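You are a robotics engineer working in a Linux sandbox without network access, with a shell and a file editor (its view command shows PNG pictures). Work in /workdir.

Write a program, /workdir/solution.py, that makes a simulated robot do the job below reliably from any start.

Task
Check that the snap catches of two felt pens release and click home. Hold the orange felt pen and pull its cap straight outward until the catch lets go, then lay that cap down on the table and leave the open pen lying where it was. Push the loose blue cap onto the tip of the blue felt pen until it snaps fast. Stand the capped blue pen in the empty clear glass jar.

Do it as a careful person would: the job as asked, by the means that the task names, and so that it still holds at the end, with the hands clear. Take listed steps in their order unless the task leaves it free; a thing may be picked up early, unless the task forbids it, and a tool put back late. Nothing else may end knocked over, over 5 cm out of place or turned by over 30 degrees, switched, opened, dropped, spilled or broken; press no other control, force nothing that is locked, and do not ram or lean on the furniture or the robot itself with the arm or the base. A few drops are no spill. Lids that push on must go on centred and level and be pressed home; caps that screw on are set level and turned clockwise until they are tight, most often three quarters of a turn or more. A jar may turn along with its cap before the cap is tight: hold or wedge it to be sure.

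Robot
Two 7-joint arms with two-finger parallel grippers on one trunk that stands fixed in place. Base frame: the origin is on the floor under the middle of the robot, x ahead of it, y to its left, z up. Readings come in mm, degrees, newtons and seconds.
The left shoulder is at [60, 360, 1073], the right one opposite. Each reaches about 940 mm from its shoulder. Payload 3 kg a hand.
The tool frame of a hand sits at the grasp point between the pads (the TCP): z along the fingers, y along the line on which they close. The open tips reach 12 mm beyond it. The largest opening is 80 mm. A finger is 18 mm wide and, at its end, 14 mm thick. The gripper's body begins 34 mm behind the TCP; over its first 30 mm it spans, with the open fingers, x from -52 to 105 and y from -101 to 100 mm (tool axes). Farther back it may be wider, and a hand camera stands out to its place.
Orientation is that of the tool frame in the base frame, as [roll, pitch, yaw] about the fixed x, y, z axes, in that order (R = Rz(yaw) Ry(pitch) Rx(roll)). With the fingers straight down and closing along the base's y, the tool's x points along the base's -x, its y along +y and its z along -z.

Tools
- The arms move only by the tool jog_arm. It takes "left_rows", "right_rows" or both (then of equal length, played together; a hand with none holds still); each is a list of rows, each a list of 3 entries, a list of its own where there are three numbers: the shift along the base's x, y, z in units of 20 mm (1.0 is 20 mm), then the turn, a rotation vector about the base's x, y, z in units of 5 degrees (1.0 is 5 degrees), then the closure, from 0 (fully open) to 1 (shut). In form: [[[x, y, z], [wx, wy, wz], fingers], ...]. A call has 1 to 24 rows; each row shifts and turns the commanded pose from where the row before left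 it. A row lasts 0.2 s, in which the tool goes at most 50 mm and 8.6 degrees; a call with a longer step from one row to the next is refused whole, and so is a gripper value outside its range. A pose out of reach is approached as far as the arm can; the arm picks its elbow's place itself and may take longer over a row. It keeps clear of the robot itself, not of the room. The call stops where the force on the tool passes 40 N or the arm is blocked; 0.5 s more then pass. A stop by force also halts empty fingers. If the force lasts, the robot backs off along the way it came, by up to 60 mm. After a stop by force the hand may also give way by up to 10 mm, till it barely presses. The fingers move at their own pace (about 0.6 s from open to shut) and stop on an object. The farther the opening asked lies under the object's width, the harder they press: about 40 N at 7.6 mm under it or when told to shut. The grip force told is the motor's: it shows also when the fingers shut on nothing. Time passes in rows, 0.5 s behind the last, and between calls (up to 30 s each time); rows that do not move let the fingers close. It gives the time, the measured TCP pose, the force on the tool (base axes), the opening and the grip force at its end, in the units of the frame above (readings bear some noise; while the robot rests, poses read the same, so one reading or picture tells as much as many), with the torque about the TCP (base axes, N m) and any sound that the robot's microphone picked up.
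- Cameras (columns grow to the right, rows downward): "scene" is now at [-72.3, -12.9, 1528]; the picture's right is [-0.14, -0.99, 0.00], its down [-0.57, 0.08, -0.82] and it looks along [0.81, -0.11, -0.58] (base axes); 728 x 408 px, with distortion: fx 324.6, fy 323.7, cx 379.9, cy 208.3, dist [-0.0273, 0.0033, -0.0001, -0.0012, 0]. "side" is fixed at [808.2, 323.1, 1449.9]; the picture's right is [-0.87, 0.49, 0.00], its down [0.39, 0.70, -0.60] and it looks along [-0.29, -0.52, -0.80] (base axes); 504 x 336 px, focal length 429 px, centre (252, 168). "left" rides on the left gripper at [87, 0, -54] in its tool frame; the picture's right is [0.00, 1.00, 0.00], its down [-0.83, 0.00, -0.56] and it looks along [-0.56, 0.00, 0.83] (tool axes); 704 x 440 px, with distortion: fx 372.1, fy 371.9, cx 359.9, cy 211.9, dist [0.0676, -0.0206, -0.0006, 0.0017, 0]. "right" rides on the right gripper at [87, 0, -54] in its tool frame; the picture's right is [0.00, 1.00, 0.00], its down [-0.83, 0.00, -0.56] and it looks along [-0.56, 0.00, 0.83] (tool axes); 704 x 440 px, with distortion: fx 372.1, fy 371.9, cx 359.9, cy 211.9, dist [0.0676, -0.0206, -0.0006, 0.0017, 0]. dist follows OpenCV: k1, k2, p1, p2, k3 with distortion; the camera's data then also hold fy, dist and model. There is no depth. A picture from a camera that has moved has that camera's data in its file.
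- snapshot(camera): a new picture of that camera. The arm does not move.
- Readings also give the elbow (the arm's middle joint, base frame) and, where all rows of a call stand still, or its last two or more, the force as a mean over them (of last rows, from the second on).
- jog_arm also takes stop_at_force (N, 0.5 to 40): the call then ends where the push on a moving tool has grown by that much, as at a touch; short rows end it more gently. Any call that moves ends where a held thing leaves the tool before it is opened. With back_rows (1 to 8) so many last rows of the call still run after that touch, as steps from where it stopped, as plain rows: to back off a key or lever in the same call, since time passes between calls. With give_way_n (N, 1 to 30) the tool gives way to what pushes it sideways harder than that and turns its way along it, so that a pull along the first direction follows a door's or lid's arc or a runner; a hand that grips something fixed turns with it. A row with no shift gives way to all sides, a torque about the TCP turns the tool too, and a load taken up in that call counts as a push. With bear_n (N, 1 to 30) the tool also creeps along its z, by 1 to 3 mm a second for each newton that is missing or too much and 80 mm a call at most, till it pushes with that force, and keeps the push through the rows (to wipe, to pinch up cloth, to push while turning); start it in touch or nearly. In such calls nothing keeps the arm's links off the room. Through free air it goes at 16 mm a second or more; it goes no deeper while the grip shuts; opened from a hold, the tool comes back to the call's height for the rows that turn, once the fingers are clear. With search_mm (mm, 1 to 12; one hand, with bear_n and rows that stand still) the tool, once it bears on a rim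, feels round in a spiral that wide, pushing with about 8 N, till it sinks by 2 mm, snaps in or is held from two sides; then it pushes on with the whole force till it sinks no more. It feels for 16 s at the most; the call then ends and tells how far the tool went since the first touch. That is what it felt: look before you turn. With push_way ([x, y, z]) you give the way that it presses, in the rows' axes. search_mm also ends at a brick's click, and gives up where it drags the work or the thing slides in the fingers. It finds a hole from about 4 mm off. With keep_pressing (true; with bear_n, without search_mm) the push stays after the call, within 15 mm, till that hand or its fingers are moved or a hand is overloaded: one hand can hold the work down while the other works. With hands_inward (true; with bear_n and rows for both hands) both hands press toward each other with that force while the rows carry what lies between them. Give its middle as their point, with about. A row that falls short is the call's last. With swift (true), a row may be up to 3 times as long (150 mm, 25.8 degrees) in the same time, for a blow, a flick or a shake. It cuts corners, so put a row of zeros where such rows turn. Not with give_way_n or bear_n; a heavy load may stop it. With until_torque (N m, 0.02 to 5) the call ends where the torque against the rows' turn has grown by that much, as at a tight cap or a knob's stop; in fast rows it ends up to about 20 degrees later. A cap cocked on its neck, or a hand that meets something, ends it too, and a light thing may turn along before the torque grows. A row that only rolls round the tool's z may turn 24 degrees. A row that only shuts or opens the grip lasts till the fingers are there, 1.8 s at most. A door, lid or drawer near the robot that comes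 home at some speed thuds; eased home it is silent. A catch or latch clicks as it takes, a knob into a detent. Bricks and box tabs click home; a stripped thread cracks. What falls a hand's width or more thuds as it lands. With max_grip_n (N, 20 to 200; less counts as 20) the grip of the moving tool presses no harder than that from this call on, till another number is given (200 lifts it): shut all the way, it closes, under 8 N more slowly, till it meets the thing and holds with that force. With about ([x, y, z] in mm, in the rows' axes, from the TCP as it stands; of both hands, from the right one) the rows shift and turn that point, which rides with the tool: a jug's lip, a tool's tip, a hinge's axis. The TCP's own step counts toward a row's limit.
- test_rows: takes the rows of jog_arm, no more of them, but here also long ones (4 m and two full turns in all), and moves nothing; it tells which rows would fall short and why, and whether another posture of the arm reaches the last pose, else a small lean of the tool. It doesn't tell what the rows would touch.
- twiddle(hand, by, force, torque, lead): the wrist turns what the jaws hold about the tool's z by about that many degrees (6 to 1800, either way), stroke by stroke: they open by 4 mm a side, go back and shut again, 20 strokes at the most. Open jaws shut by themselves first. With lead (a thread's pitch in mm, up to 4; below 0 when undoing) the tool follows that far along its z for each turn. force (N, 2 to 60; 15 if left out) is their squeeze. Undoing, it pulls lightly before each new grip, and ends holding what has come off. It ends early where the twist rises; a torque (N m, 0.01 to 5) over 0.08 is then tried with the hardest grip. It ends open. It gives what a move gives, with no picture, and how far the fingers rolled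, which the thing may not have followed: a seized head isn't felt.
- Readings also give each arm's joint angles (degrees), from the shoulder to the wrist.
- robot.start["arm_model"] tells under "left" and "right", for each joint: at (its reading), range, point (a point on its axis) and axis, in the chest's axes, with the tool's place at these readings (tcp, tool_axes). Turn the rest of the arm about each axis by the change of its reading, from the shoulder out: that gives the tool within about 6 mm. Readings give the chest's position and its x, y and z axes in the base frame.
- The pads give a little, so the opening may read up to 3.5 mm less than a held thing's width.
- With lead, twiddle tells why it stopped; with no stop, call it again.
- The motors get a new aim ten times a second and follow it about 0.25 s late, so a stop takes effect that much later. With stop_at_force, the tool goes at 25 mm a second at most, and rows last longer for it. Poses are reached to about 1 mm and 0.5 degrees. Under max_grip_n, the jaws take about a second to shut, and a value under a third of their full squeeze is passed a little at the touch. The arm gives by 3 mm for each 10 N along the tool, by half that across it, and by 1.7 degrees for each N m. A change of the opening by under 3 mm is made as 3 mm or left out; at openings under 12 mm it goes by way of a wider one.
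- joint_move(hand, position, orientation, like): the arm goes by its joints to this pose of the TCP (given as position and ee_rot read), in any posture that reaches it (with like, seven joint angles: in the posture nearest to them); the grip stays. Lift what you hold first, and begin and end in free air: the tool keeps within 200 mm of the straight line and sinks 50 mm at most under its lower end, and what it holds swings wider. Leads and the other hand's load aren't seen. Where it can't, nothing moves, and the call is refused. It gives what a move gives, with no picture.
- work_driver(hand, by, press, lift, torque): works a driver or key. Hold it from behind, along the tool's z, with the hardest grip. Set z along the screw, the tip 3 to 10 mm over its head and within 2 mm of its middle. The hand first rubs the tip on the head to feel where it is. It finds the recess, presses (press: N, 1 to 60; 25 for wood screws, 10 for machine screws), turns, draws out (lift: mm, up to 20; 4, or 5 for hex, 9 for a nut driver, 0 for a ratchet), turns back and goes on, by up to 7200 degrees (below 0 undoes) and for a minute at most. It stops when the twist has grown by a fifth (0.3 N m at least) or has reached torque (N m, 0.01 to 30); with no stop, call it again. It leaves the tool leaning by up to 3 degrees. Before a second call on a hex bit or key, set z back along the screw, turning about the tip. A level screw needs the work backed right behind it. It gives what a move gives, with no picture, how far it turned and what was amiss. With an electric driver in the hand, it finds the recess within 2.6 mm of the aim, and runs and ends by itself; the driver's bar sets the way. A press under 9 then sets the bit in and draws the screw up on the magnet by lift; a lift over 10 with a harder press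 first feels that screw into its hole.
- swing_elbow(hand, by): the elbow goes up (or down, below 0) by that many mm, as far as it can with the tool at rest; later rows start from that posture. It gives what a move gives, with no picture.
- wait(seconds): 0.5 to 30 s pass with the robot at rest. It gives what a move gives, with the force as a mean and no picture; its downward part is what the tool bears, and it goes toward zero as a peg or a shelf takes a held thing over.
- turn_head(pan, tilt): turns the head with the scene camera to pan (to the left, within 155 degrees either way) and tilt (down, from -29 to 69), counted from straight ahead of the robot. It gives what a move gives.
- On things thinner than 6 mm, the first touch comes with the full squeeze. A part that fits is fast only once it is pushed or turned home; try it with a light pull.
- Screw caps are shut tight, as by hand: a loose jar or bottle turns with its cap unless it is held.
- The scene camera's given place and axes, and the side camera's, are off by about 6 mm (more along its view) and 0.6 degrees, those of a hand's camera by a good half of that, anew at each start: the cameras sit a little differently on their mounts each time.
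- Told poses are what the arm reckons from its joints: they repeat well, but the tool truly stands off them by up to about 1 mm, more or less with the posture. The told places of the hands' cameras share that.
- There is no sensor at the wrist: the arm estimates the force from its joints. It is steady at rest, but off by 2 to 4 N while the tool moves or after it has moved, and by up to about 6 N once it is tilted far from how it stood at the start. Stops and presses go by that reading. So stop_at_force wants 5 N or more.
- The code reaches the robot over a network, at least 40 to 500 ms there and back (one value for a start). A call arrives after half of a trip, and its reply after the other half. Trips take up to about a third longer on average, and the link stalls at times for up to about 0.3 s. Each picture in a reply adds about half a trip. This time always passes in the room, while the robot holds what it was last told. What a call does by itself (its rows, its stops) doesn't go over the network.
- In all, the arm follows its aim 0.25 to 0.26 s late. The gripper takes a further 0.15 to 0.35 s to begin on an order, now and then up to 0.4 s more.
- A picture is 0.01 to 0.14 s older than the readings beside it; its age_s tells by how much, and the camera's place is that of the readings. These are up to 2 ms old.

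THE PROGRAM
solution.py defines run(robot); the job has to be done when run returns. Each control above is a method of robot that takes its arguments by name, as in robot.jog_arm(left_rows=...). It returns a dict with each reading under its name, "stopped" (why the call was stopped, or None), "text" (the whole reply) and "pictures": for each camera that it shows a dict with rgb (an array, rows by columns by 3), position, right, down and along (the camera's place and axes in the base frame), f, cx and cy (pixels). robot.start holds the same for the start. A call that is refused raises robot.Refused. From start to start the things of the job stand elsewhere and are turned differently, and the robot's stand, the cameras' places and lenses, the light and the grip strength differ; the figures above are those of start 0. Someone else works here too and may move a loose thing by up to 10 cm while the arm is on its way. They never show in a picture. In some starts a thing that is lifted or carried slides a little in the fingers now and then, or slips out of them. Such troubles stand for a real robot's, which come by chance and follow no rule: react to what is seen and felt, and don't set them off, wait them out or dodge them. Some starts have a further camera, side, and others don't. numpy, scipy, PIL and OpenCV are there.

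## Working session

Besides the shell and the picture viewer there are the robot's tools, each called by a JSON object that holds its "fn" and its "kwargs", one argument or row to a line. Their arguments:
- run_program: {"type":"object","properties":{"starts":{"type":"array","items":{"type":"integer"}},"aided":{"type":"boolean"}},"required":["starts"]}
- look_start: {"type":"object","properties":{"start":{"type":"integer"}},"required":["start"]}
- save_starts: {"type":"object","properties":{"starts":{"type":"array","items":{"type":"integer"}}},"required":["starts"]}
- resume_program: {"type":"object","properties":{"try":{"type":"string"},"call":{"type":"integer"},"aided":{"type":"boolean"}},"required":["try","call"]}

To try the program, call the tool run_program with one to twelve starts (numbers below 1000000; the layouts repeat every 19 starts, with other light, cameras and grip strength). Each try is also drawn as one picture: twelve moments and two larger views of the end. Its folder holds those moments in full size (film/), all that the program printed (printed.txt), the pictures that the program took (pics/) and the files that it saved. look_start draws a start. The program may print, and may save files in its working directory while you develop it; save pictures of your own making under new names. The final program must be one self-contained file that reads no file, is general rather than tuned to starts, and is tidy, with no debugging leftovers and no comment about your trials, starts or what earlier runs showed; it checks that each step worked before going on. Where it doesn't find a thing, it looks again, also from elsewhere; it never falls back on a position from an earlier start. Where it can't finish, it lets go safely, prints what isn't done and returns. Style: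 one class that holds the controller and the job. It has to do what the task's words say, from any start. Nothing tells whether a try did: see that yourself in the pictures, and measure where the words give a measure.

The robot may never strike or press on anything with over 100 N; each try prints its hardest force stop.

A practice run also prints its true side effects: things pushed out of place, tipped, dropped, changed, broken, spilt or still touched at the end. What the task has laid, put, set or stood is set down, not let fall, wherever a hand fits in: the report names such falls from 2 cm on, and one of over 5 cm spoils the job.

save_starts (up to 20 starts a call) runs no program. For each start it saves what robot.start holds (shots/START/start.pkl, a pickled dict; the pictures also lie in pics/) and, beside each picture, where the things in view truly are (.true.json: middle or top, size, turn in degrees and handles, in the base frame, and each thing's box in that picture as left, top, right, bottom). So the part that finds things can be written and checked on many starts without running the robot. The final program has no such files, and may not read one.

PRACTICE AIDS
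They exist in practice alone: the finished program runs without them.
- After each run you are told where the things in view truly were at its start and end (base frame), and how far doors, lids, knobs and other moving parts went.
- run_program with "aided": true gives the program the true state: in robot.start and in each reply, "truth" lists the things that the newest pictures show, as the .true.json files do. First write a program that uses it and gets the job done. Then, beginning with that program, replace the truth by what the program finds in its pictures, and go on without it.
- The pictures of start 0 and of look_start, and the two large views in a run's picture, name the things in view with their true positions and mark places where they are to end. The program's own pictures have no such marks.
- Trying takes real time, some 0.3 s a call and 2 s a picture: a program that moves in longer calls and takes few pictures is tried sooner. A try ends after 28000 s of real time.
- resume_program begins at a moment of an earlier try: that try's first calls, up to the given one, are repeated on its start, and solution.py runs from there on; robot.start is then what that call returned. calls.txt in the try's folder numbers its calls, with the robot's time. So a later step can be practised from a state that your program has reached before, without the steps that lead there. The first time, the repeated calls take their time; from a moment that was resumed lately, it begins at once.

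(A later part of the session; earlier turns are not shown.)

```bash
cd /workdir; cat src/f_job.py src/z_dev.py; cat build.sh
```

```text
    # ------------------------------------------------------------------ the job

    def pull_cap_off(self):
        pen, cap = self.things["orange pen"], self.things["orange cap"]
        hand = self.fetch(pen)
        other, by_cap = OTHER[hand], pen.hold[2, 3] > 0
        way = -1.0 if by_cap else 1.0
        hold = self.join_hands(hand, "barrel" if by_cap else "side",
                               self.home_poses() if by_cap else None, 60 * way)
        axis, self.sounds = way * self.held_pose(hand)[:3, 2], ""
        self.shift(other, 40 * axis, pace=2.5)
        self.shift(other, 20 * axis, pace=10)
        if "pop" not in self.sounds:
            raise RuntimeError("the orange cap did not come off")
        pen.shape, cap.hold, pen.hold = ("open", pen.hold, hold) if by_cap else ("open", hold, pen.hold)
        self.load[hand], self.load[other] = (cap, pen) if by_cap else (pen, cap)
        self.check_loads()

    def home_poses(self):
        """The orange pen's own place, then places close by."""
        side, ahead = combinations(outward(16, 8), outward(24, 8))
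        poses = self.home @ pose_of(position=np.column_stack([0 * side, side, ahead]))
        poses[:, 2, 3] = self.table + 7
        return poses, (side ** 2 + ahead ** 2) / 60

    def lay_orange_parts(self):
        pen, cap = self.things["orange pen"], self.things["orange cap"]
        for thing in sorted((cap, pen), key=lambda each: not self.holder(each)):
            if not thing.placed:
                goals = (self.home_poses() if thing is pen
                         else self.free_spots(cap, carry(self.home, -32 * UP)[0]))
                hand = self.fetch(thing, goals)
                if thing is pen and not self.can_place(hand, pen.hold, goals):
                    self.pass_on(pen, goals)
                self.put_down(self.holder(thing), goals)
                thing.placed = True

    def jar_poses(self):
        """Poses of the capped pen standing in the jar, upright or nearly, with their costs."""
        jar = self.things["jar"]
        if not jar.found:
            raise RuntimeError("the jar was not found")
        roll, tilt = combinations(range(0, 360, 10), (0, -12, 12))
        turned = pose_of(turn(UP, roll) @ turn((0, 1, 0), tilt))
        return (jar.pose @ along(JAR_HEIGHT / 2) @ turned
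                @ along(JAR_FLOOR - PEN_END - JAR_HEIGHT / 2)), 5.0 * (tilt != 0)

    def take_blue_parts(self):
        """Gets the pen into one hand and the cap into the other; returns the hand with the pen."""
        pen, cap = self.things["blue pen"], self.things["blue cap"]
        goals = self.jar_poses() if self.things["jar"].found else None
        if not self.holder(pen):
            direct = {hand: self.grasp_cost(hand, pen) for hand in HANDS}
            hand = min(HANDS, key=lambda each: self.grasp_cost(OTHER[each], cap, goals)
                       + min(direct[each], direct[OTHER[each]] + 15))
            self.pick(hand if np.isfinite(direct[hand]) else OTHER[hand], pen)
            if self.holder(pen) != hand:
                self.pass_on(pen)
        if not self.holder(cap) and (self.capping_costs(pen.hold) >= HOPELESS
                                     or np.isinf(self.grasp_cost(OTHER[self.holder(pen)], cap))):
            self.pass_on(pen)
        self.fetch(cap, goals)
        return self.holder(pen)

    def push_cap_on(self):
        pen, cap = self.things["blue pen"], self.things["blue cap"]
        hand = self.take_blue_parts()
        other = OTHER[hand]
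        tools = pose_of(turn(UP, np.arange(0, 360, 10))) @ cap.hold
        paths = along([TIP_END + 30, TIP_END, 15.0, -3.0]) @ tools[:, None]
        parting = shifted(tools[:, None], np.outer((30, 60), pen.hold[:3, 2]))
        self.meet(hand, paths, np.zeros(len(tools)), parting)
        self.inspect_load(hand)
        for gap in (TIP_END + 10, TIP_END + 2):
            view = self.look(other)
            self.inspect_load(other, view)
            target, mouth = self.sight(other, view), self.held_pose(other)
            aligned = pose_of(swing(mouth[:3, 2], target[:3, 2]) @ mouth[:3, :3], target[:3, 3])
            self.move(other, aligned @ along(gap) @ cap.hold, pace=8)
        if not self.press_home(other, aligned):
            self.shift(other, (TIP_END + 30) * aligned[:3, 2], pace=4)
            raise RuntimeError("the blue cap did not snap on")
        pen.shape, self.load[other] = "capped", None
        if self.things["jar"].found and self.can_place(other, cap.hold, self.jar_poses()):
            pen.hold, self.load[other] = cap.hold, pen
            self.let_go(hand)
        else:
            self.let_go(other)

    def press_home(self, hand, seat):
        """Pushes the cap to its seat and on in short steps till it snaps, then eases off again."""
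        def push():
            return np.subtract(self.reading[f"{hand}_contact_force"],
                               self.reading[f"{OTHER[hand]}_contact_force"]) @ axis / 2

        def gap():
            return (self.held_pose(hand) - seat)[:3, 3] @ axis

        axis, self.sounds = seat[:3, 2], ""
        start = push()
        self.move(hand, seat @ along(5.0) @ self.load[hand].hold, pace=2.5, stop_at_force=TOUCH + 2)
        while "snap" not in self.sounds and -20 < gap() < 12 and push() - start < PRESS_LIMIT:
            self.shift(hand, -(4.0 if push() - start < 15 else 2.5) * axis, pace=1.5)
        for _ in range(4):
            if push() - start > 3:
                self.shift(hand, 0.6 * (push() - start) * axis, pace=3)
        return "snap" in self.sounds

    def in_jar(self, thing):
        return thing.name == "blue pen" and thing.placed

    def stand_in_jar(self):
        pen, jar = self.things["blue pen"], self.things["jar"]
        for _ in range(4):
            hand = self.fetch(pen)
            if self.can_place(hand, pen.hold, self.jar_poses()):
                break
            if pen.hold[2, 3] > 0:
                self.hand_over(pen, "barrel")
            elif self.can_place(OTHER[hand], self.holds("end")[0], self.jar_poses()):
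                self.hand_over(pen, "end", self.jar_poses())
            else:
                self.pass_on(pen)
        hand = self.holder(pen)
        self.inspect_load(hand)
        heights = (JAR_HEIGHT + 25, JAR_HEIGHT / 2, 0.0)
        pose = np.linalg.inv(jar.pose) @ self.approach(hand, self.jar_poses(), heights)
        self.confirm(hand, jar)
        self.inspect_load(hand)
        pose = jar.pose @ pose
        self.move(hand, pose @ along(JAR_HEIGHT + 15) @ pen.hold, pace=15)
        self.move(hand, pose @ along(JAR_HEIGHT - 15) @ pen.hold, pace=5, stop_at_force=TOUCH)
        self.lower(hand, pose)
        pen.placed = True

    def undone(self):
        orange, blue = self.things["orange pen"], self.things["blue pen"]
        steps = {"pulling the orange cap off": orange.shape == "open",
                 "laying the orange cap down": self.things["orange cap"].placed,
                 "laying the orange pen back": orange.placed,
                 "snapping the blue cap on": blue.shape == "capped",
                 "standing the blue pen in the jar": blue.placed}
        return [step for step, done in steps.items() if not done]

    def free_hands(self):
        for hand in HANDS:
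            if not self.load[hand] and self.opening(hand) < READY_OPENING + 5:
                self.let_go(hand, 45.0)

    def work(self):
        if self.middle is None:
            self.find_table()
        self.survey()
        if self.things["orange pen"].shape == "capped":
            self.pull_cap_off()
        self.lay_orange_parts()
        if self.things["blue pen"].shape == "open":
            self.push_cap_on()
        if not self.things["blue pen"].placed:
            self.stand_in_jar()
        self.survey()

    def run(self):
        for attempt in range(SETBACKS):
            try:
                if attempt:
                    self.free_hands()
                self.work()
                break
            except RuntimeError as setback:
                print(f"Setback: {setback}.")
        print("Not done: " + "; ".join(self.undone()) + "." if self.undone() else "The job is done.")


def run(robot):
    PenJob(robot).run()


# ---- development diagnostics
import time as _time, pickle as _pickle, traceback as _tb
_T0=_time.process_time()
def _say(self,*a): print(f"[{self.reading['clock']:6.1f} #{getattr(self,'ncall',0)} cpu{_time.process_time()-_T0:5.0f}]",*a)
def _wrap(name,after=None,before=None):
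    f=getattr(PenJob,name)
    def g(self,*a,**k):
        if before: before(self,*a,**k)
        r=f(self,*a,**k)
        if after: after(self,r,*a,**k)
        return r
    setattr(PenJob,name,g)
def _nm(a): return [x.name if hasattr(x,'name') else x for x in a if isinstance(x,(str,SimpleNamespace)) and not hasattr(x,'rays')]
for _n in ('find_table','survey','pick','put_down','hand_over','pass_on','pull_cap_off','push_cap_on','stand_in_jar','meet','free_hands','lower'):
    _wrap(_n,before=lambda self,*a,_n=_n,**k:_say(self,'>>',_n,*_nm(a)))
def _truth(self,thing,pose):
    T=getattr(self,'truth',None)
    c=carry(pose,{'jar':JAR_HEIGHT/2,'cap':19.5}.get(thing.shape,-31.7)*UP)[0]
    s=f"at {c.round(1)} ax {pose[:3,2].round(2)}"
    if T:
        L=[t for t in T if ('felt' in t['name'] or 'jar' in t['name']) and 'centre' in t]
        if thing.shape=='jar':
            L=[t for t in T if 'top' in t]
            if L: s+=f" err {(pose[:3,3]-np.array(L[0]['top'])+[0,0,4]).round(1)}"
        elif L:
            t=min(L,key=lambda t:np.linalg.norm(np.array(t['centre'])-c)); s+=f" err {(c-t['centre']).round(1)} ({t['name']} tilt {t.get('tilt')} own {np.degrees(np.arccos(pose[2,2])):.1f})"
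    return s
def _look(self,hand):
    o=self.robot.snapshot(camera=hand); self.truth=o.get('truth'); self.ncall=getattr(self,'ncall',0)+1
    v=self.view_of(hand,o['pictures'][hand])
    _pickle.dump(dict(hand=hand,pic={k:x for k,x in o['pictures'][hand].items() if k!='rgb'},reading={k:x for k,x in self.reading.items() if k not in('pictures','truth')},
      state={k:getattr(self,k) for k in('pose','mount','load','table','middle','home','things')},truth=self.truth),open(f'look{self.ncall:03d}.pkl','wb'))
    return v
PenJob.look=_look
def _cmd(self,r,control,**k):
    self.ncall=getattr(self,'ncall',0)+1
    if r.get('stopped') or r.get('heard'): _say(self,'   stopped',r.get('stopped'),'heard',r.get('heard'))
    if 'left_position' not in r and 'every row' not in r['text']: _say(self,'   test',list(k),r['text'][:260].replace('\n',' '))
_wrap('command',_cmd)
_wrap('confirm',lambda self,r,h,t:_say(self,'   confirm',t.name,_truth(self,t,t.pose),'table',round(self.table,1)))
_wrap('detect',lambda self,r,v,t,*a:_say(self,'   detect',t.name,round(r[0],2),_truth(self,t,r[1]) if r[1] is not None else ''))
def _il(self,r,h,v=None):
    t=self.load[h]; g=leg(np.linalg.inv(self._h0),np.linalg.inv(t.hold))
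    _say(self,'   inspect',h,t.name,f'sup {r:.2f} change',g.round(1),_truth(self,t,self.held_pose(h)))
_wrap('inspect_load',_il,lambda self,h,v=None:setattr(self,'_h0',self.load[h].hold))
_wrap('sight',lambda self,r,h,v:_say(self,'   sight',h,leg(self.held_pose(OTHER[h]),r).round(1),_truth(self,self.load[OTHER[h]],r)))
def _tr(self,r,h,paths,costs,purpose):
    w=self.wrist(h,self.pose[h]); z=self.pose[h][:3,2]
    _say(self,'   travel',h,purpose,f'cost {costs[r]:.1f} (min {costs.min():.1f})',self.pose[h][:3,3].round(),'z',z.round(2),'x',self.pose[h][:3,0].round(2),f'd {w[0]:.0f} bend {w[1]:.0f} q7 {w[2]-45:.0f}','q',np.round(self.reading[h+'_joint angles']).astype(int))
_wrap('travel',_tr)
_wrap('seize',lambda self,r,h,t,p:_say(self,'   seized',h,self.opening(h),self.reading[h+'_gripper_force'],'off',leg(p,self.pose[h]).round(1)))
def _sh(self,r,h,s,**k):
    if k.get('pace',40)<=3: _say(self,'   shift',round(np.linalg.norm(s),1),self.reading['left_contact_force'],self.reading['right_contact_force'])
_wrap('shift',_sh)
_wrap('let_go',before=lambda self,h,*a:_say(self,'   let go',h,self.pose[h][:3,3].round(1),self.reading[h+'_contact_force'],self.held_pose(h)[:3,3].round(1) if self.load[h] else ''))
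np.set_printoptions(suppress=True,linewidth=200)
#!/bin/bash
cd /workdir
cat src/a_head.py src/b_init.py src/c_see.py src/d_move.py src/e_hands.py src/f_job.py > clean.py
if [ "$1" = dev ]; then cat clean.py src/z_dev.py > solution.py; else cp clean.py solution.py; fi
python3 -c "import solution" && wc -l solution.py
```

```bash
cd /workdir; ls runs/008_start9 | head -80; cat runs/008_start9/printed.txt | cut -c1-230 | head -150
```

```text
calls.txt
film
film.png
look001.pkl
look002.pkl
look003.pkl
look004.pkl
look007.pkl
look010.pkl
look014.pkl
look017.pkl
look022.pkl
look030.pkl
look031.pkl
look033.pkl
look043.pkl
look049.pkl
look054.pkl
look060.pkl
look063.pkl
look066.pkl
look071.pkl
look076.pkl
look079.pkl
look084.pkl
look091.pkl
look092.pkl
look094.pkl
look106.pkl
look111.pkl
look112.pkl
look121.pkl
look124.pkl
look127.pkl
look130.pkl
look133.pkl
look136.pkl
look139.pkl
look142.pkl
look143.pkl
look146.pkl
look147.pkl
look156.pkl
look159.pkl
look160.pkl
look165.pkl
look166.pkl
look175.pkl
look178.pkl
look181.pkl
look184.pkl
look187.pkl
look190.pkl
look193.pkl
look196.pkl
look197.pkl
look200.pkl
look201.pkl
look210.pkl
look213.pkl
look216.pkl
look219.pkl
look222.pkl
look225.pkl
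look228.pkl
look231.pkl
look232.pkl
look235.pkl
look236.pkl
look245.pkl
look248.pkl
look251.pkl
look254.pkl
look255.pkl
look260.pkl
look261.pkl
look270.pkl
look273.pkl
look274.pkl
look279.pkl
[   0.0 #0 cpu    0] >> find_table
[   0.0 #4 cpu    2]    detect orange pen 0.97 at [661.5 145.7 725.8] ax [-1.   -0.05  0.  ] err [-4.5 -0.3 -1.2] (felt pen tilt 89 own 90.0)
[   0.0 #4 cpu    2] >> survey
[   4.8 #6 cpu    2]    travel left to a free place cost 0.0 (min 0.0) [556. 123. 964.] z [-0.  0. -1.] x [-1. -0.  0.] d 472 bend 88 q7 26 q [ 15   8  10 125  -2  47  27]
[   6.9 #9 cpu    2]    travel right to a free place cost 0.0 (min 0.0) [ 537. -121.  992.] z [-0. -0. -1.] x [-1.  0.  0.] d 464 bend 91 q7 27 q [ 14   3  13 127  -1  50  28]
[   6.9 #10 cpu    3]    detect orange pen 1.0 at [665.1 147.9 724.5] ax [-1.   -0.04  0.  ] err [-0.9  1.9 -2.5] (felt pen tilt 89 own 90.0)
[   6.9 #10 cpu    3]    detect blue pen 0.98 at [ 668.5 -151.6  726.4] ax [-1.  0. -0.] err [ 2.5 -1.6 -0.6] (felt pen tilt 90 own 90.0)
[   6.9 #10 cpu    3]    detect blue cap 1.0 at [653.2 -80.7 737.8] ax [-0. -0.  1.] err [ 3.2 -0.7 -1.2] (felt pen lid tilt 0 own 0.0)
[   6.9 #10 cpu    4]    detect jar 1.0 at [780.1  45.8 763. ] ax [-0. -0.  1.] err [-7.9  0.8  0.5]
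[   6.9 #10 cpu    4] >> pull_cap_off
[   6.9 #10 cpu    4] >> pick left orange pen
[  12.6 #13 cpu    4]    travel left to the orange pen cost 1.6 (min 1.6) [680. 150. 833.] z [-0. -0. -1.] x [-1.   -0.03  0.  ] d 568 bend 73 q7 21 q [ 13  37   6 103  -5  41  24]
[  12.6 #14 cpu    4]    confirm orange pen at [665.8 149.  724.3] ax [-1.   -0.04  0.  ] err [-0.2  3.  -2.7] (felt pen tilt 89 own 90.0) table 716.6
[  14.3 #16 cpu    4]    travel left to the orange pen cost 1.6 (min 1.6) [681. 148. 776.] z [ 0. -0. -1.] x [-1.   -0.04 -0.  ] d 575 bend 67 q7 21 q [ 14  44   5 101  -6  36  25]
[  14.3 #17 cpu    4]    confirm orange pen at [666.3 148.6 724.7] ax [-1.   -0.04  0.  ] err [ 0.3  2.6 -2.3] (felt pen tilt 89 own 90.0) table 717.0
[  19.4 #20 cpu    4]    seized left 12.5 40.8 off [-0.1  0.4 -0.3  0.5 -0.1  0.2]
[  20.9 #22 cpu    4]    inspect left orange pen sup 0.87 change [ 1.  -0.1 -2.6  0.   1.  -0. ] at [665.2 149.1 770.7] ax [-1.   -0.04  0.02] err [-0.8  2.1 -1.3] (felt pen tilt 89 own 89.0)
[  20.9 #22 cpu    4] >> meet left
[  23.9 #24 cpu    5]    travel right to a free place cost 0.0 (min 0.0) [ 642. -313.  897.] z [-0.  0. -1.] x [-1. -0.  0.] d 497 bend 79 q7 5 q [  1  20   4 120  -2  40   6]
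[  27.2 #26 cpu    5]    travel left to meet the other cost 4.0 (min 4.0) [699. -12. 849.] z [ 0.11 -0.83 -0.55] x [-0.99 -0.12 -0.01] d 581 bend 54 q7 -8 q [-17  61  52  97  35  19 -18]
[  31.6 #29 cpu    5]    travel right to the orange pen cost 2.3 (min 2.3) [635. -69. 889.] z [-0.09  0.74 -0.67] x [-0.99 -0.11  0.01] d 524 bend 72 q7 -9 q [-11  35  32 111  48  42 -29]
[  31.6 #30 cpu    5]    inspect left orange pen sup 0.87 change [ 0.   0.3  0.1  0.  -0.2  0.1] at [683.7 -16.7 845.7] ax [-0.99 -0.11  0.  ] err [-3.3 -0.7 -5.3] (felt pen tilt 90 own 89.9)
[  31.6 #31 cpu    5]    sight right [ 5.2  0.8  5.6  0.  -0.3  0.3] at [688.9 -15.8 851.5] ax [-0.99 -0.11 -0.  ] err [1.9 0.2 0.5] (felt pen tilt 90 own 90.2)
[  33.6 #33 cpu    5]    sight right [ 5.4  1.7  5.5 -0.   0.   0.2] at [688.9 -15.8 851.8] ax [-0.99 -0.11  0.  ] err [1.9 0.2 0.8] (felt pen tilt 90 own 89.9)
[  38.8 #36 cpu    5]    seized right 14.8 40.9 off [0.4 0.8 0.6 0.1 0.2 0.2]
[  38.8 #37 cpu    5]    stopped None heard pop
[  42.9 #37 cpu    5]    shift 40.0 [-2.0, -0.6, -1.6] [0.5, -0.6, -0.8]
[  44.1 #38 cpu    5] >> put_down right
[  47.9 #40 cpu    6]    travel left to a free place cost 0.0 (min 0.0) [642. 316. 806.] z [ 0. -0. -1.] x [-1. -0. -0.] d 499 bend 70 q7 4 q [  0  30   4 119  -4  30   7]
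[  50.3 #42 cpu    6]    travel right to set the orange cap down cost 2.9 (min 2.9) [663.  27. 776.] z [ 0. -0. -1.] x [-0.87 -0.5   0.  ] d 635 bend 68 q7 3 q [33 53  0 83  0 44  3]
[  50.3 #43 cpu    6]    inspect right orange cap sup 1.00 change [ 0.9  0.1 -0.8 -0.  -0.3  0.1] at [666.2  28.9 770.5] ax [-0.87 -0.5  -0.  ] err [2.2 0.9 1.5] (felt pen lid tilt 90 own 90.2)
[  51.8 #44 cpu    6] >> lower right
[  53.9 #46 cpu    6]    stopped stopped in row 4 (right hand): the force on the tool changed by as much as was asked; the commanded pose now lies on the row's line, as far along as the tool got heard None
[  55.5 #46 cpu    6]    let go right [664.4  26.9 734.7] [0.5, 0.7, 1.9] [683.4  38.  728.6]
[  58.3 #49 cpu    6]    confirm orange cap at [665.2  30.7 728.9] ax [-0.88 -0.48 -0.  ] err [2.2 0.7 0.9] (felt pen lid tilt 90 own 90.0) table 717.0
[  58.3 #49 cpu    6] >> put_down left
[  61.3 #51 cpu    6]    travel right to a free place cost 0.0 (min 0.0) [ 642. -140.  896.] z [-0.    0.01 -1.  ] x [-1.   -0.01  0.  ] d 535 bend 79 q7 20 q [ 28  25  -7 111   5  44  17]
[  63.3 #53 cpu    6]    travel left to set the orange pen down cost 1.6 (min 1.6) [683. 149. 774.] z [ 0.01 -0.   -1.  ] x [-1.   -0.04 -0.01] d 574 bend 66 q7 21 q [ 15  44   4 101  -5  34  24]
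[  63.3 #54 cpu    6]    inspect left orange pen sup 0.83 change [-1.2 -0.1 -0.6  0.   1.2  0.1] at [668.2 148.3 768.4] ax [-1.   -0.03  0.02] err [ 1.2  1.3 -1.6] (felt pen tilt 89 own 88.8)
[  65.5 #55 cpu    6] >> lower left
[  67.5 #57 cpu    6]    stopped stopped in row 7 (left hand): the force on the tool changed by as much as was asked; the commanded pose now lies on the row's line, as far along as the tool got heard None
[  69.7 #57 cpu    6]    let go left [682.3 148.9 731.8] [0.3, 0.4, 1.5] [635.8 147.  726.3]
[  72.6 #60 cpu    6]    confirm orange pen at [667.2 151.3 724.6] ax [-1.   -0.04  0.  ] err [ 0.2  2.3 -2.4] (felt pen tilt 90 own 90.0) table 717.6
[  72.6 #60 cpu    6] >> push_cap_on
[  72.6 #60 cpu    6] >> pick right blue pen
[  74.9 #62 cpu    6]    travel right to the blue pen cost 1.8 (min 1.8) [ 694. -152.  832.] z [ 0.  0. -1.] x [-1.  0. -0.] d 581 bend 73 q7 18 q [24 39 -7 99  6 42 14]
[  74.9 #63 cpu    7]    confirm blue pen at [ 667.6 -150.1  726.9] ax [-1.  0. -0.] err [ 1.6 -0.1 -0.1] (felt pen tilt 90 own 90.0) table 719.9
[  77.3 #65 cpu    7]    travel right to the blue pen cost 1.8 (min 1.8) [ 689. -152.  778.] z [ 0.  0. -1.] x [-1.  0. -0.] d 581 bend 68 q7 18 q [24 44 -6 99  7 37 14]
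[  77.3 #66 cpu    7]    confirm blue pen at [ 668.1 -149.6  727.5] ax [-1.  0. -0.] err [2.1 0.4 0.5] (felt pen tilt 90 own 90.0) table 720.5
[  83.2 #69 cpu    7]    seized right 12.2 41.1 off [-0.5 -0.3  0.1  0.1 -0.   0.1]
[  84.7 #71 cpu    7]    inspect right blue pen sup 0.83 change [-0.8 -0.   1.5 -0.  -1.1 -0. ] at [ 668.8 -150.   772.5] ax [-1.    0.   -0.02] err [ 2.8 -0.   0.5] (felt pen tilt 90 own 91.1)
[  84.7 #71 cpu    7] >> pick left blue cap
[  87.3 #73 cpu    7]    travel right to a free place cost 0.0 (min 0.0) [ 641. -372.  810.] z [ 0.    0.01 -1.  ] x [-1.   -0.01 -0.  ] d 496 bend 70 q7 -2 q [  6  30  -7 120   8  30  -7]
[  90.9 #75 cpu    7]    travel left to the blue cap cost 3.2 (min 3.2) [649. -46. 844.] z [-0.   -0.34 -0.94] x [ 0.    0.94 -0.34] d 594 bend 63 q7 -67 q [  1  49  36  95 -16  34 -53]
[  90.9 #76 cpu    7]    confirm blue cap at [647.9 -77.8 734.8] ax [-0.  0.  1.] err [-2.1  2.2 -4.2] (felt pen lid tilt 0 own 0.0) table 720.5
[  92.6 #78 cpu    7]    travel left to the blue cap cost 2.7 (min 2.7) [648. -63. 788.] z [ 0.01 -0.34 -0.94] x [-0.    0.94 -0.34] d 607 bend 57 q7 -67 q [  5  56  33  92 -18  30 -52]
[  92.6 #79 cpu    7]    confirm blue cap at [648.  -78.7 735.3] ax [-0.  0.  1.] err [-2.   1.3 -3.7] (felt pen lid tilt 0 own 0.0) table 720.5
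[  97.7 #82 cpu    7]    seized left 15.6 40.7 off [ 0.6 -0.3  0.6  0.1 -0.3 -0.3]
[  99.2 #84 cpu    8]    inspect left blue cap sup 0.93 change [-1.5  0.2  0.9 -0.1 -0.8  0. ] at [649.2 -79.7 780.3] ax [-0.01  0.01  1.  ] err [-1.8  0.3 -3.7] (felt pen lid tilt 0 own 0.9)
[  99.2 #84 cpu    8] >> meet right
[ 103.7 #86 cpu    8]    travel left to a free place cost 0.0 (min 0.0) [642. 299. 810.] z [ 0.   -0.01 -1.  ] x [-1.  0. -0.] d 499 bend 70 q7 6 q [  2  30   4 119  -3  30   8]
[ 106.6 #88 cpu    8]    travel right to meet the other cost 2.7 (min 2.7) [682. -21. 816.] z [-0.27  0.75 -0.6 ] x [-0.45  0.45  0.77] d 627 bend 79 q7 52 q [ 8 54 13 83 51 61 38]
[ 110.7 #90 cpu    8]    travel left to the blue pen cost 1.2 (min 1.2) [615.  54. 922.] z [ 0.28 -0.72 -0.63] x [ 0.6   0.65 -0.47] d 448 bend 45 q7 -131 q [-43  57  63 126 -52   0 -75]
[ 110.7 #91 cpu    8]    inspect right blue pen sup 0.86 change [-0.1  0.2  0.1 -0.   0.   0.2] at [671.4  -5.4 829.6] ax [-0.46  0.47  0.76] err [ 2.4 -0.4 -0.4] (felt pen tilt 40 own 41.0)
[ 110.7 #92 cpu    8]    inspect left blue cap sup 1.00 change [-0.  -0.1 -0.   0.  -0.1 -0. ] at [618.9  48.2 914.7] ax [-0.46  0.47  0.75] err [-3.1 -0.8 -5.3] (felt pen lid tilt 41 own 41.2)
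[ 110.7 #92 cpu    8]    sight left [-4.5  2.1 -4.8  1.   1.  -0. ] at [666.4  -2.9 824.3] ax [-0.44  0.46  0.77] err [-2.6  3.1 -5.7] (felt pen tilt 40 own 39.5)
[ 113.0 #94 cpu    8]    inspect left blue cap sup 1.00 change [-0.  -0.   0.   0.  -0.1 -0. ] at [624.5  39.2 895.7] ax [-0.44  0.46  0.77] err [-2.5 -0.8 -5.3] (felt pen lid tilt 39 own 39.4)
[ 113.0 #94 cpu    8]    sight left [-3.6  1.5 -4.4  1.   1.1 -0.1] at [666.4  -4.  823.8] ax [-0.44  0.46  0.77] err [-2.6  2.  -6.2] (felt pen tilt 40 own 39.5)
[ 119.0 #97 cpu    8]    shift 4.0 [-3.5, -1.8, 0.8] [2.1, 2.4, -1.6]
[ 120.3 #98 cpu    8]    shift 4.0 [-7.0, 0.6, 2.3] [4.5, 1.1, -1.8]
[ 121.6 #99 cpu    8]    shift 4.0 [-8.2, 1.3, 5.4] [6.6, -0.4, -6.0]
[ 122.9 #100 cpu    8]    shift 4.0 [-12.2, 4.0, 9.4] [9.7, -2.2, -10.2]
[ 122.9 #101 cpu    8]    stopped None heard snap
[ 124.2 #101 cpu    8]    shift 4.0 [-14.8, 4.8, 12.6] [12.2, -4.2, -13.2]
[ 125.7 #102 cpu    8]    shift 10.9 [-5.6, -1.2, 0.9] [3.7, 0.0, -3.6]
[ 126.6 #103 cpu    8]    shift 2.2 [-3.5, -2.2, -0.5] [2.5, 1.2, -1.9]
[ 126.6 #103 cpu    8]    let go right [683.3 -21.1 816.1] [2.5, 1.2, -1.9] [671.9   4.5 804.6]
[ 129.6 #105 cpu    8] >> stand_in_jar
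[ 129.6 #106 cpu    9]    inspect left blue pen sup 0.90 change [ 0.7 -0.2 -0.5  0.1  1.4 -0. ] at [668.2  -2.3 822.2] ax [-0.45  0.43  0.78] err [-3.8  0.7 -5.8] (felt pen tilt 40 own 38.8)
[ 133.0 #108 cpu    9]    travel right to a free place cost 0.0 (min 0.0) [ 642. -244.  900.] z [-0.  0. -1.] x [-1.  0.  0.] d 507 bend 80 q7 11 q [ 14  21  -3 118   2  42  10]
[ 136.7 #110 cpu    9]    travel left to set the blue pen down cost 0.2 (min 0.2) [778.  47. 960.] z [ 0.23 -0.27 -0.94] x [-0.6   0.72 -0.35] d 637 bend 63 q7 -32 q [ -7  47  39  81 -25  42 -16]
[ 136.7 #111 cpu    9]    confirm jar at [784.2  50.1 763. ] ax [-0. -0.  1.] err [-3.8  5.1  0.5] table 720.5
[ 136.7 #112 cpu    9]    inspect left blue pen sup 0.97 change [-0.2  0.1  0.2 -0.1  0.   0. ] at [780.4  46.  898.3] ax [-0.  0.  1.] err [-1.6  1.  -3.7] (felt pen tilt 2 own 0.6)
[ 140.4 #114 cpu    9] >> lower left
Setback: the blue pen did not come to rest at the right height.
[ 148.7 #117 cpu    9] >> free_hands
[ 148.7 #117 cpu    9]    let go right [ 641.5 -243.4  899.7] [-0.3, 0.1, 0.4] 
[ 150.1 #118 cpu    9] >> survey
[ 153.4 #120 cpu    9]    travel left to a free place cost 0.0 (min 0.0) [548. 132. 988.] z [ 0.  0. -1.] x [-1.    0.01 -0.  ] d 467 bend 91 q7 25 q [-14   6  40 126  -5  50  28]
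[ 155.4 #123 cpu    9]    travel right to a free place cost 0.0 (min 0.0) [ 559. -130.  989.] z [ 0.  0. -1.] x [-1. -0. -0.] d 477 bend 90 q7 25 q [ 23   6   2 124   0  50  25]
[ 155.4 #124 cpu    9]    detect orange pen 0.56 at [663.4 150.2 726.9] ax [-1.   -0.03  0.  ] err [-3.6  1.2 -0.1] (felt pen tilt 90 own 90.0)
[ 155.4 #124 cpu   10]    detect orange cap 1.0 at [658.8  31.5 728.5] ax [0.86 0.52 0.  ] err [-4.2  1.5  0.5] (felt pen lid tilt 90 own 90.0)
[ 155.4 #124 cpu   10]    detect jar 0.96 at [788.   44.2 764.2] ax [-0. -0.  1.] err [-0.  -0.8  1.7]
[ 158.9 #126 cpu   10]    travel right to a free place cost 0.0 (min 0.0) [ 648. -180. 1014.] z [ 0.  0. -1.] x [-1.  0. -0.] d 547 bend 91 q7 17 q [ 18  14  -1 108   0  58  17]
[ 160.8 #129 cpu   10]    travel left to a free place cost 0.0 (min 0.0) [ 652.  162. 1019.] z [ 0. -0. -1.] x [-1. -0.  0.] d 558 bend 91 q7 19 q [-13  19  35 105 -12  60  26]
[ 160.8 #130 cpu   11]    detect orange pen 0.39 at [668.9 148.8 727.2] ax [-1.   -0.05  0.  ] err [ 1.9 -0.2  0.2] (felt pen tilt 90 own 90.0)
[ 163.6 #132 cpu   11]    travel left to a free place cost 0.2 (min 0.2) [ 520.  260. 1034.] z [-0.34  0.   -0.94] x [-0.94 -0.    0.34] d 493 bend 117 q7 11 q [-22   1  33 121   3  78  10]
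[ 166.6 #135 cpu   11]    travel right to a free place cost 0.2 (min 0.2) [ 497. -259. 1017.] z [-0.34 -0.01 -0.94] x [-0.94 -0.    0.34] d 466 bend 116 q7 12 q [ 14  -2  -3 127   4  75  10]
[ 166.6 #136 cpu   11]    detect orange pen 0.41 at [661.8 149.1 727. ] ax [-1.   -0.04  0.  ] err [-5.2  0.1  0. ] (felt pen tilt 90 own 90.0)
[ 169.8 #138 cpu   11]    travel right to a free place cost 0.0 (min 0.0) [ 624. -310. 1052.] z [-0.18  0.   -0.98] x [-0.98 -0.    0.18] d 553 bend 107 q7 5 q [ 10  10  -6 107   2  74   4]
[ 171.8 #141 cpu   11]    travel left to a free place cost 0.0 (min 0.0) [ 607.  289. 1067.] z [-0.17 -0.   -0.99] x [-0.99 -0.    0.17] d 543 bend 109 q7 7 q [-22   8  31 109  -2  74   9]
[ 171.8 #142 cpu   12]    detect orange pen 0.94 at [661.2 150.7 726.2] ax [-1.   -0.04  0.  ] err [-5.8  1.7 -0.8] (felt pen tilt 90 own 90.0)
[ 171.8 #142 cpu   12] >> stand_in_jar
[ 171.8 #143 cpu   12]    inspect left blue pen sup 0.98 change [-2.4  0.   3.4 -0.1  1.4  0. ] at [ 578.4  289.  1009.3] ax [0.53 0.   0.85] err [ 0.4  2.  -2.7] (felt pen tilt 30 own 31.8)
[ 175.8 #145 cpu   12]    travel left to set the blue pen down cost 0.2 (min 0.2) [784.  48. 962.] z [ 0.29 -0.24 -0.93] x [-0.71  0.6  -0.37] d 634 bend 59 q7 -21 q [ -5  46  36  82 -27  39  -4]
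[ 175.8 #146 cpu   12]    confirm jar at [783.3  50.3 763.5] ax [-0. -0.  1.] err [-4.7  5.3  1. ] table 720.5
[ 175.8 #147 cpu   12]    inspect left blue pen sup 0.90 change [ 2.3 -0.  -3.4  0.1 -1.3 -0. ] at [787.1  47.  899.8] ax [-0.02  0.01  1.  ] err [-1.9  1.  -3.2] (felt pen tilt 3 own 1.5)
[ 179.6 #149 cpu   12] >> lower left
Setback: the blue pen did not come to rest at the right height.
[ 188.0 #152 cpu   12] >> free_hands
[ 188.0 #152 cpu   12]    let go right [ 623.6 -309.9 1052.1] [0.0, -0.4, 2.0] 
[ 189.4 #153 cpu   12] >> survey
[ 192.6 #155 cpu   12]    travel left to a free place cost 0.0 (min 0.0) [544. 125. 969.] z [-0.  0. -1.] x [-1.  0.  0.] d 463 bend 89 q7 26 q [-10   7  36 127  -6  47  30]
[ 195.8 #158 cpu   12]    travel right to a free place cost 0.0 (min 0.0) [ 551. -139.  971.] z [-0. -0. -1.] x [-1.  0.  0.] d 463 bend 89 q7 24 q [ 21   6   4 127   0  47  25]
[ 195.8 #159 cpu   13]    detect orange pen 0.83 at [670.3 151.3 725.1] ax [-1.   -0.05 -0.  ] err [ 3.3  2.3 -1.9] (felt pen tilt 90 own 90.0)
[ 195.8 #159 cpu   13]    detect orange cap 1.0 at [665.6  30.2 727.9] ax [ 0.88  0.48 -0.  ] err [ 2.6  0.2 -0.1] (felt pen lid tilt 90 own 90.0)
[ 195.8 #159 cpu   13]    detect jar 0.7 at [788.1  44.4 763.9] ax [-0. -0.  1.] err [ 0.1 -0.6  1.4]
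[ 195.8 #159 cpu   14] >> stand_in_jar
[ 195.8 #160 cpu   14]    inspect left blue pen sup 0.92 change [ 0.3  0.  -0.3 -0.  -0.1  0. ] at [525.  125.4 910.6] ax [ 0.35 -0.    0.94] err [-0.   1.4 -0.4] (felt pen tilt 20 own 20.6)
[ 200.1 #162 cpu   14]    travel right to a free place cost 0.0 (min 0.0) [ 641. -247.  900.] z [ 0.01 -0.   -1.  ] x [-1.    0.   -0.01] d 504 bend 79 q7 11 q [ 14  20  -3 118   2  41  10]
[ 202.4 #164 cpu   14]    travel left to set the blue pen down cost 0.2 (min 0.2) [784.  44. 964.] z [ 0.3  -0.17 -0.94] x [-0.81  0.47 -0.35] d 639 bend 61 q7 -8 q [ -1  45  32  80 -28  41   7]
[ 202.4 #165 cpu   14]    confirm jar at [783.3  49.4 764.2] ax [-0. -0.  1.] err [-4.7  4.4  1.7] table 720.5
[ 202.4 #166 cpu   14]    inspect left blue pen sup 0.93 change [-2.  -0.   3.   0.1  1.  -0. ] at [787.8  42.3 898.9] ax [ 0.02 -0.01  1.  ] err [ 0.8  0.3 -4.1] (felt pen tilt 1 own 1.2)
[ 206.3 #168 cpu   14] >> lower left
Setback: the blue pen did not come to rest at the right height.
[ 214.6 #171 cpu   14] >> free_hands
[ 214.6 #171 cpu   14]    let go right [ 640.8 -246.5  900.3] [-0.3, -0.7, -1.0] 
[ 216.8 #172 cpu   14] >> survey
[ 219.9 #174 cpu   14]    travel left to a free place cost 0.0 (min 0.0) [547. 139. 980.] z [-0. -0. -1.] x [-1.   -0.01  0.  ] d 461 bend 90 q7 25 q [-13   5  38 128  -4  48  28]
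[ 222.1 #177 cpu   14]    travel right to a free place cost 0.0 (min 0.0) [ 552. -136.  978.] z [ 0.    0.01 -1.  ] x [-1.   -0.01 -0.  ] d 466 bend 89 q7 24 q [ 22   5   2 127   0  48  24]
[ 222.1 #178 cpu   14]    detect orange pen 0.5 at [669.5 149.3 726.7] ax [-1.   -0.05  0.  ] err [ 2.5  0.3 -0.3] (felt pen tilt 90 own 90.0)
[ 222.1 #178 cpu   15]    detect orange cap 1.0 at [658.6  31.5 728.3] ax [0.86 0.51 0.  ] err [-4.4  1.5  0.3] (felt pen lid tilt 90 own 90.0)
[ 222.1 #178 cpu   15]    detect jar 0.92 at [789.3  44.8 763.3] ax [-0. -0.  1.] err [ 1.3 -0.2  0.8]
[ 225.0 #180 cpu   15]    travel right to a free place cost 0.0 (min 0.0) [ 662. -176. 1031.] z [-0.01 -0.   -1.  ] x [-1.    0.    0.01] d 567 bend 93 q7 17 q [ 18  16  -1 103   0  61  17]
[ 227.1 #183 cpu   15]    travel left to a free place cost 0.0 (min 0.0) [ 672.  164. 1027.] z [-0. -0. -1.] x [-1. -0.  0.] d 578 bend 92 q7 18 q [-13  22  35 100 -14  63  27]
[ 227.1 #184 cpu   16]    detect orange pen 0.36 at [670.8 151.1 724.8] ax [-1.   -0.05 -0.  ] err [ 3.8  2.1 -2.2] (felt pen tilt 90 own 90.0)
[ 229.9 #186 cpu   16]    travel left to a free place cost 0.2 (min 0.2) [ 525.  256. 1028.] z [-0.34  0.   -0.94] x [-0.94  0.    0.34] d 495 bend 116 q7 11 q [-23   2  34 120   3  77  10]
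[ 232.2 #189 cpu   16]    travel right to a free place cost 0.2 (min 0.2) [ 514. -255. 1014.] z [-0.34  0.   -0.94] x [-0.94 -0.    0.34] d 480 bend 115 q7 12 q [ 14   1  -2 124   4  75   9]
[ 232.2 #190 cpu   16]    detect orange pen 0.36 at [661.  149.5 727.4] ax [-1.   -0.04  0.  ] err [-6.   0.5  0.4] (felt pen tilt 90 own 90.0)
[ 234.7 #192 cpu   16]    travel right to a free place cost 0.0 (min 0.0) [ 618. -314. 1056.] z [-0.18  0.   -0.98] x [-0.98 -0.01  0.18] d 548 bend 107 q7 4 q [ 10   9  -6 108   2  74   3]
[ 236.6 #195 cpu   16]    travel left to a free place cost 0.0 (min 0.0) [ 614.  310. 1052.] z [-0.17  0.   -0.98] x [-0.98 -0.    0.17] d 543 bend 107 q7 5 q [-24  10  30 109  -4  73   8]
[ 236.6 #196 cpu   17]    detect orange pen 1.0 at [660.7 151.  726.3] ax [-1.   -0.05  0.  ] err [-6.3  2.  -0.7] (felt pen tilt 90 own 90.0)
[ 236.6 #196 cpu   17] >> stand_in_jar
[ 236.6 #197 cpu   17]    inspect left blue pen sup 0.98 change [-0.7  0.   0.8 -0.1  0.5  0. ] at [585.1 310.7 993.3] ax [ 0.53 -0.01  0.85] err [ 1.1  1.7 -3.7] (felt pen tilt 30 own 32.0)
[ 240.6 #199 cpu   17]    travel left to set the blue pen down cost 0.2 (min 0.2) [782.  47. 967.] z [ 0.24 -0.29 -0.93] x [-0.6   0.71 -0.38] d 638 bend 62 q7 -33 q [ -6  46  37  81 -22  41 -18]
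[ 240.6 #200 cpu   17]    confirm jar at [783.9  50.7 763.7] ax [-0. -0.  1.] err [-4.1  5.7  1.2] table 720.5
[ 240.6 #201 cpu   17]    inspect left blue pen sup 0.97 change [ 2.4 -0.  -3.5  0.  -1.4 -0. ] at [783.9  44.4 904.6] ax [-0.01  0.02  1.  ] err [-1.1  0.4 -3.4] (felt pen tilt 3 own 1.6)
[ 244.4 #203 cpu   17] >> lower left
Setback: the blue pen did not come to rest at the right height.
[ 252.9 #206 cpu   17] >> free_hands
```

```bash
cd /workdir; cat runs/008_start0/printed.txt | cut -c1-220 | sed -n 1,125p | grep -v 'to a free place' | tail -60; sed -n 110,120p runs/008_start9/calls.txt
```

```text
[  85.9 #69 cpu    7]    confirm blue pen at [ 667.3 -199.5  726.3] ax [-1.  0. -0.] err [ 1.3  0.5 -0.7] (felt pen tilt 90 own 90.0) table 719.3
[  91.5 #72 cpu    7]    seized right 12.2 39.7 off [-0.   1.1  0.4 -0.2 -0.2 -0.2]
[  93.1 #74 cpu    7]    inspect right blue pen sup 1.00 change [-0.6 -0.1  0.1 -0.   1.2  0.1] at [ 667.3 -198.2  771.1] ax [-1.    0.01  0.03] err [ 1.3  0.8 -0.9] (felt pen tilt 90 own 88.5)
[  93.1 #74 cpu    7] >> pick left blue cap
[  99.0 #78 cpu    7]    travel left to the blue cap cost 5.4 (min 5.4) [614. -93. 835.] z [ 0.35 -0.35 -0.87] x [-0.61  0.62 -0.5 ] d 546 bend 37 q7 -9 q [ 27  42  10 107 -23   2  10]
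[  99.0 #79 cpu    7]    confirm blue cap at [ 649.6 -130.4  739. ] ax [-0.  0.  1.] err [-0.4 -0.4 -0. ] (felt pen lid tilt 0 own 0.0) table 719.3
[ 101.4 #81 cpu    7]    travel left to the blue cap cost 5.0 (min 5.0) [ 633. -114.  789.] z [ 0.35 -0.36 -0.86] x [-0.61  0.61 -0.5 ] d 584 bend 32 q7 -10 q [ 29  51   9  98 -23   2  10]
[ 101.4 #82 cpu    8]    confirm blue cap at [ 650.  -130.4  739.7] ax [-0.  0.  1.] err [-0.  -0.4  0.7] (felt pen lid tilt 0 own 0.0) table 719.3
[ 107.0 #85 cpu    8]    seized left 15.8 40.1 off [ 0.1  0.1 -0.3 -0.  -0.1 -0.2]
[ 108.7 #87 cpu    8]    inspect left blue cap sup 1.00 change [-0.8 -0.1 -0.4  0.  -0.3 -0. ] at [ 649.6 -130.2  785.2] ax [-0.  0.  1.] err [-0.4 -0.2  1.2] (felt pen lid tilt 0 own 0.5)
[ 108.7 #87 cpu    8] >> meet right
[ 118.0 #91 cpu    8]    travel right to meet the other cost 3.7 (min 3.7) [641.  21. 846.] z [-0.41  0.73 -0.55] x [-0.57  0.27  0.78] d 625 bend 86 q7 44 q [ 9 52 16 83 48 67 31]
[ 122.5 #93 cpu    8]    travel left to the blue pen cost 1.8 (min 1.8) [571.  71. 916.] z [ 0.32 -0.76 -0.56] x [ 0.71  0.59 -0.39] d 397 bend 41 q7 -148 q [-32  44  44 127 -80 -23 -49]
[ 122.5 #94 cpu    8]    inspect right blue pen sup 0.87 change [-0.2 -0.1  0.3  0.   1.  -0. ] at [645.2  23.1 831.5] ax [-0.62  0.36  0.7 ] err [ 0.2  1.1 -1.5] (felt pen tilt 48 own 45.6)
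[ 122.5 #95 cpu    8]    inspect left blue cap sup 1.00 change [-0.4 -0.1  0.3  0.  -0.2 -0. ] at [576.1  65.8 909. ] ax [-0.62  0.38  0.68] err [-1.9 -0.2 -0. ] (felt pen lid tilt 47 own 46.9)
[ 122.5 #95 cpu    8]    sight left [-1.  -1.1 -0.2 -0.7 -1.3  0. ] at [644.7  21.7 831.9] ax [-0.63  0.37  0.68] err [-0.3 -0.3 -1.1] (felt pen tilt 48 own 47.1)
[ 125.2 #97 cpu    8]    inspect left blue cap sup 1.00 change [-0. -0.  0.  0.  0. -0.] at [584.9  57.2 895.7] ax [-0.63  0.37  0.68] err [-2.1  0.2  0.7] (felt pen lid tilt 47 own 46.8)
[ 125.2 #97 cpu    9]    sight left [-1.7 -1.7  0.  -1.  -1.3 -0.2] at [644.2  20.8 831.8] ax [-0.63  0.38  0.68] err [-0.8 -1.2 -1.2] (felt pen tilt 48 own 47.3)
[ 131.7 #100 cpu    9]    shift 4.0 [0.9, 7.7, 3.9] [0.7, -3.6, -2.6]
[ 133.0 #101 cpu    9]    shift 4.0 [-1.3, 8.1, 8.0] [3.1, -3.6, -6.0]
[ 134.5 #102 cpu    9]    shift 4.0 [-4.9, 8.0, 10.9] [6.2, -5.3, -9.0]
[ 135.9 #103 cpu    9]    shift 4.0 [-7.5, 8.7, 14.0] [9.7, -5.8, -12.9]
[ 135.9 #104 cpu    9]    stopped None heard snap
[ 137.1 #104 cpu    9]    shift 2.5 [-6.2, 8.2, 15.9] [9.8, -7.1, -13.6]
[ 138.8 #105 cpu    9]    shift 10.4 [-1.2, 6.8, 6.4] [2.7, -4.1, -5.8]
[ 140.0 #106 cpu    9]    shift 4.1 [2.6, 3.5, 1.3] [-0.5, -4.2, -2.6]
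[ 140.0 #106 cpu    9]    let go right [640.7  20.8 845.1] [-0.5, -4.2, -2.6] [622.6  43.1 840.8]
[ 143.2 #108 cpu    9] >> stand_in_jar
[ 143.2 #109 cpu    9]    inspect left blue pen sup 0.85 change [ 1.2 -0.1 -0.5  0.1  0.8 -0.1] at [642.9  23.  831.8] ax [-0.63  0.37  0.68] err [-1.1  1.   0.8] (felt pen tilt 47 own 47.0)
[ 150.8 #113 cpu    9]    travel left to set the blue pen down cost 0.9 (min 0.9) [ 738. -107.  959.] z [ 0.26 -0.43 -0.87] x [-0.43  0.75 -0.5 ] d 652 bend 52 q7 -36 q [ -1  59  51  75 -41  37 -11]
Setback: the jar is not where it was.
[ 150.8 #114 cpu    9] >> free_hands
[ 150.8 #114 cpu    9]    let go right [ 644.4 -395.4  899.6] [3.0, 0.8, -0.4] 
[ 152.7 #115 cpu    9] >> survey
[ 159.1 #121 cpu    9]    detect orange pen 0.85 at [664.5 102.2 726.6] ax [-1.   -0.05 -0.  ] err [ 0.5  3.2 -0.4] (felt pen tilt 90 own 90.0)
[ 159.1 #121 cpu   10]    detect orange cap 1.0 at [669.1  16.6 728.2] ax [-0.01  1.   -0.  ] err [-1.9  1.6  0.2] (felt pen lid tilt 90 own 90.0)
[ 159.1 #121 cpu   10]    detect jar 0.99 at [ 734.7 -103.5  764.6] ax [-0.  0.  1.] err [-5.3  5.5  2.1]
[ 159.1 #121 cpu   10] >> stand_in_jar
[ 159.1 #122 cpu   10]    inspect left blue pen sup 0.95 change [-0.  -0.   0.1  0.1  0.1 -0. ] at [521.7 131.  933.5] ax [0.51 0.   0.86] err [-0.3 -0.   0.5] (felt pen tilt 30 own 30.5)
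[ 167.1 #126 cpu   10]    travel left to set the blue pen down cost 0.9 (min 0.9) [ 737. -106.  958.] z [ 0.26 -0.44 -0.86] x [-0.43  0.75 -0.51] d 650 bend 52 q7 -36 q [ -2  60  52  75 -42  37 -10]
Setback: the jar is not where it was.
[ 167.1 #127 cpu   10] >> free_hands
[ 167.1 #127 cpu   10]    let go right [ 645.7 -396.9  899.7] [1.9, 1.6, 0.4] 
[ 169.3 #128 cpu   10] >> survey
[ 175.7 #134 cpu   11]    detect orange pen 0.53 at [664.7 102.1 726.4] ax [-1.   -0.05 -0.  ] err [ 0.7  3.1 -0.6] (felt pen tilt 90 own 90.0)
[ 175.7 #134 cpu   11]    detect orange cap 1.0 at [669.6  16.3 727.8] ax [ 0.04  1.   -0.  ] err [-1.4  1.3 -0.2] (felt pen lid tilt 90 own 90.0)
[ 175.7 #134 cpu   11]    detect jar 0.97 at [ 736.1 -109.   764.3] ax [-0.  0.  1.] err [-3.9 -0.   1.8]
[ 181.4 #140 cpu   12]    detect orange pen 0.76 at [663.9 102.6 727.6] ax [-1.   -0.05 -0.  ] err [-0.1  3.6  0.6] (felt pen tilt 90 own 90.0)
[ 181.4 #140 cpu   12] >> stand_in_jar
[ 181.4 #141 cpu   12]    inspect left blue pen sup 0.95 change [ 0.  0. -0.  0. -0. -0.] at [642.2 171.8 980.4] ax [0.51 0.   0.86] err [-0.8  0.8  1.4] (felt pen tilt 30 own 30.4)
[ 188.8 #145 cpu   12]    travel left to set the blue pen down cost 0.9 (min 0.9) [ 740. -107.  958.] z [ 0.25 -0.44 -0.86] x [-0.43  0.75 -0.5 ] d 653 bend 52 q7 -36 q [ -2  60  52  74 -42  38 -10]
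Setback: the jar is not where it was.
[ 188.8 #146 cpu   13] >> free_hands
[ 188.8 #146 cpu   13]    let go right [ 645.8 -397.4  898.6] [0.2, 0.9, 0.5] 
[ 190.9 #147 cpu   13] >> survey
[ 198.0 #153 cpu   13]    detect orange pen 0.52 at [664.4 101.9 726.7] ax [-1.   -0.05 -0.  ] err [ 0.4  2.9 -0.3] (felt pen tilt 90 own 90.0)
[ 198.0 #153 cpu   13]    detect orange cap 1.0 at [669.5  16.4 727.9] ax [ 0.04  1.   -0.  ] err [-1.5  1.4 -0.1] (felt pen lid tilt 90 own 90.0)
[ 198.0 #153 cpu   14]    detect jar 0.98 at [ 734.8 -103.8  764.6] ax [-0.  0.  1.] err [-5.2  5.2  2.1]
[ 204.4 #159 cpu   14]    detect orange pen 0.71 at [664.4 101.9 726.7] ax [-1.   -0.05 -0.  ] err [ 0.4  2.9 -0.3] (felt pen tilt 90 own 90.0)
[ 204.4 #159 cpu   14] >> stand_in_jar
110 136.7 s jog_arm
111 136.9 s snapshot
112 137.3 s snapshot
113 138.5 s jog_arm
114 140.4 s jog_arm
115 144.5 s jog_arm
116 147.2 s jog_arm
117 148.7 s jog_arm
118 150.1 s jog_arm
119 150.3 s test_rows
120 153.4 s jog_arm
```

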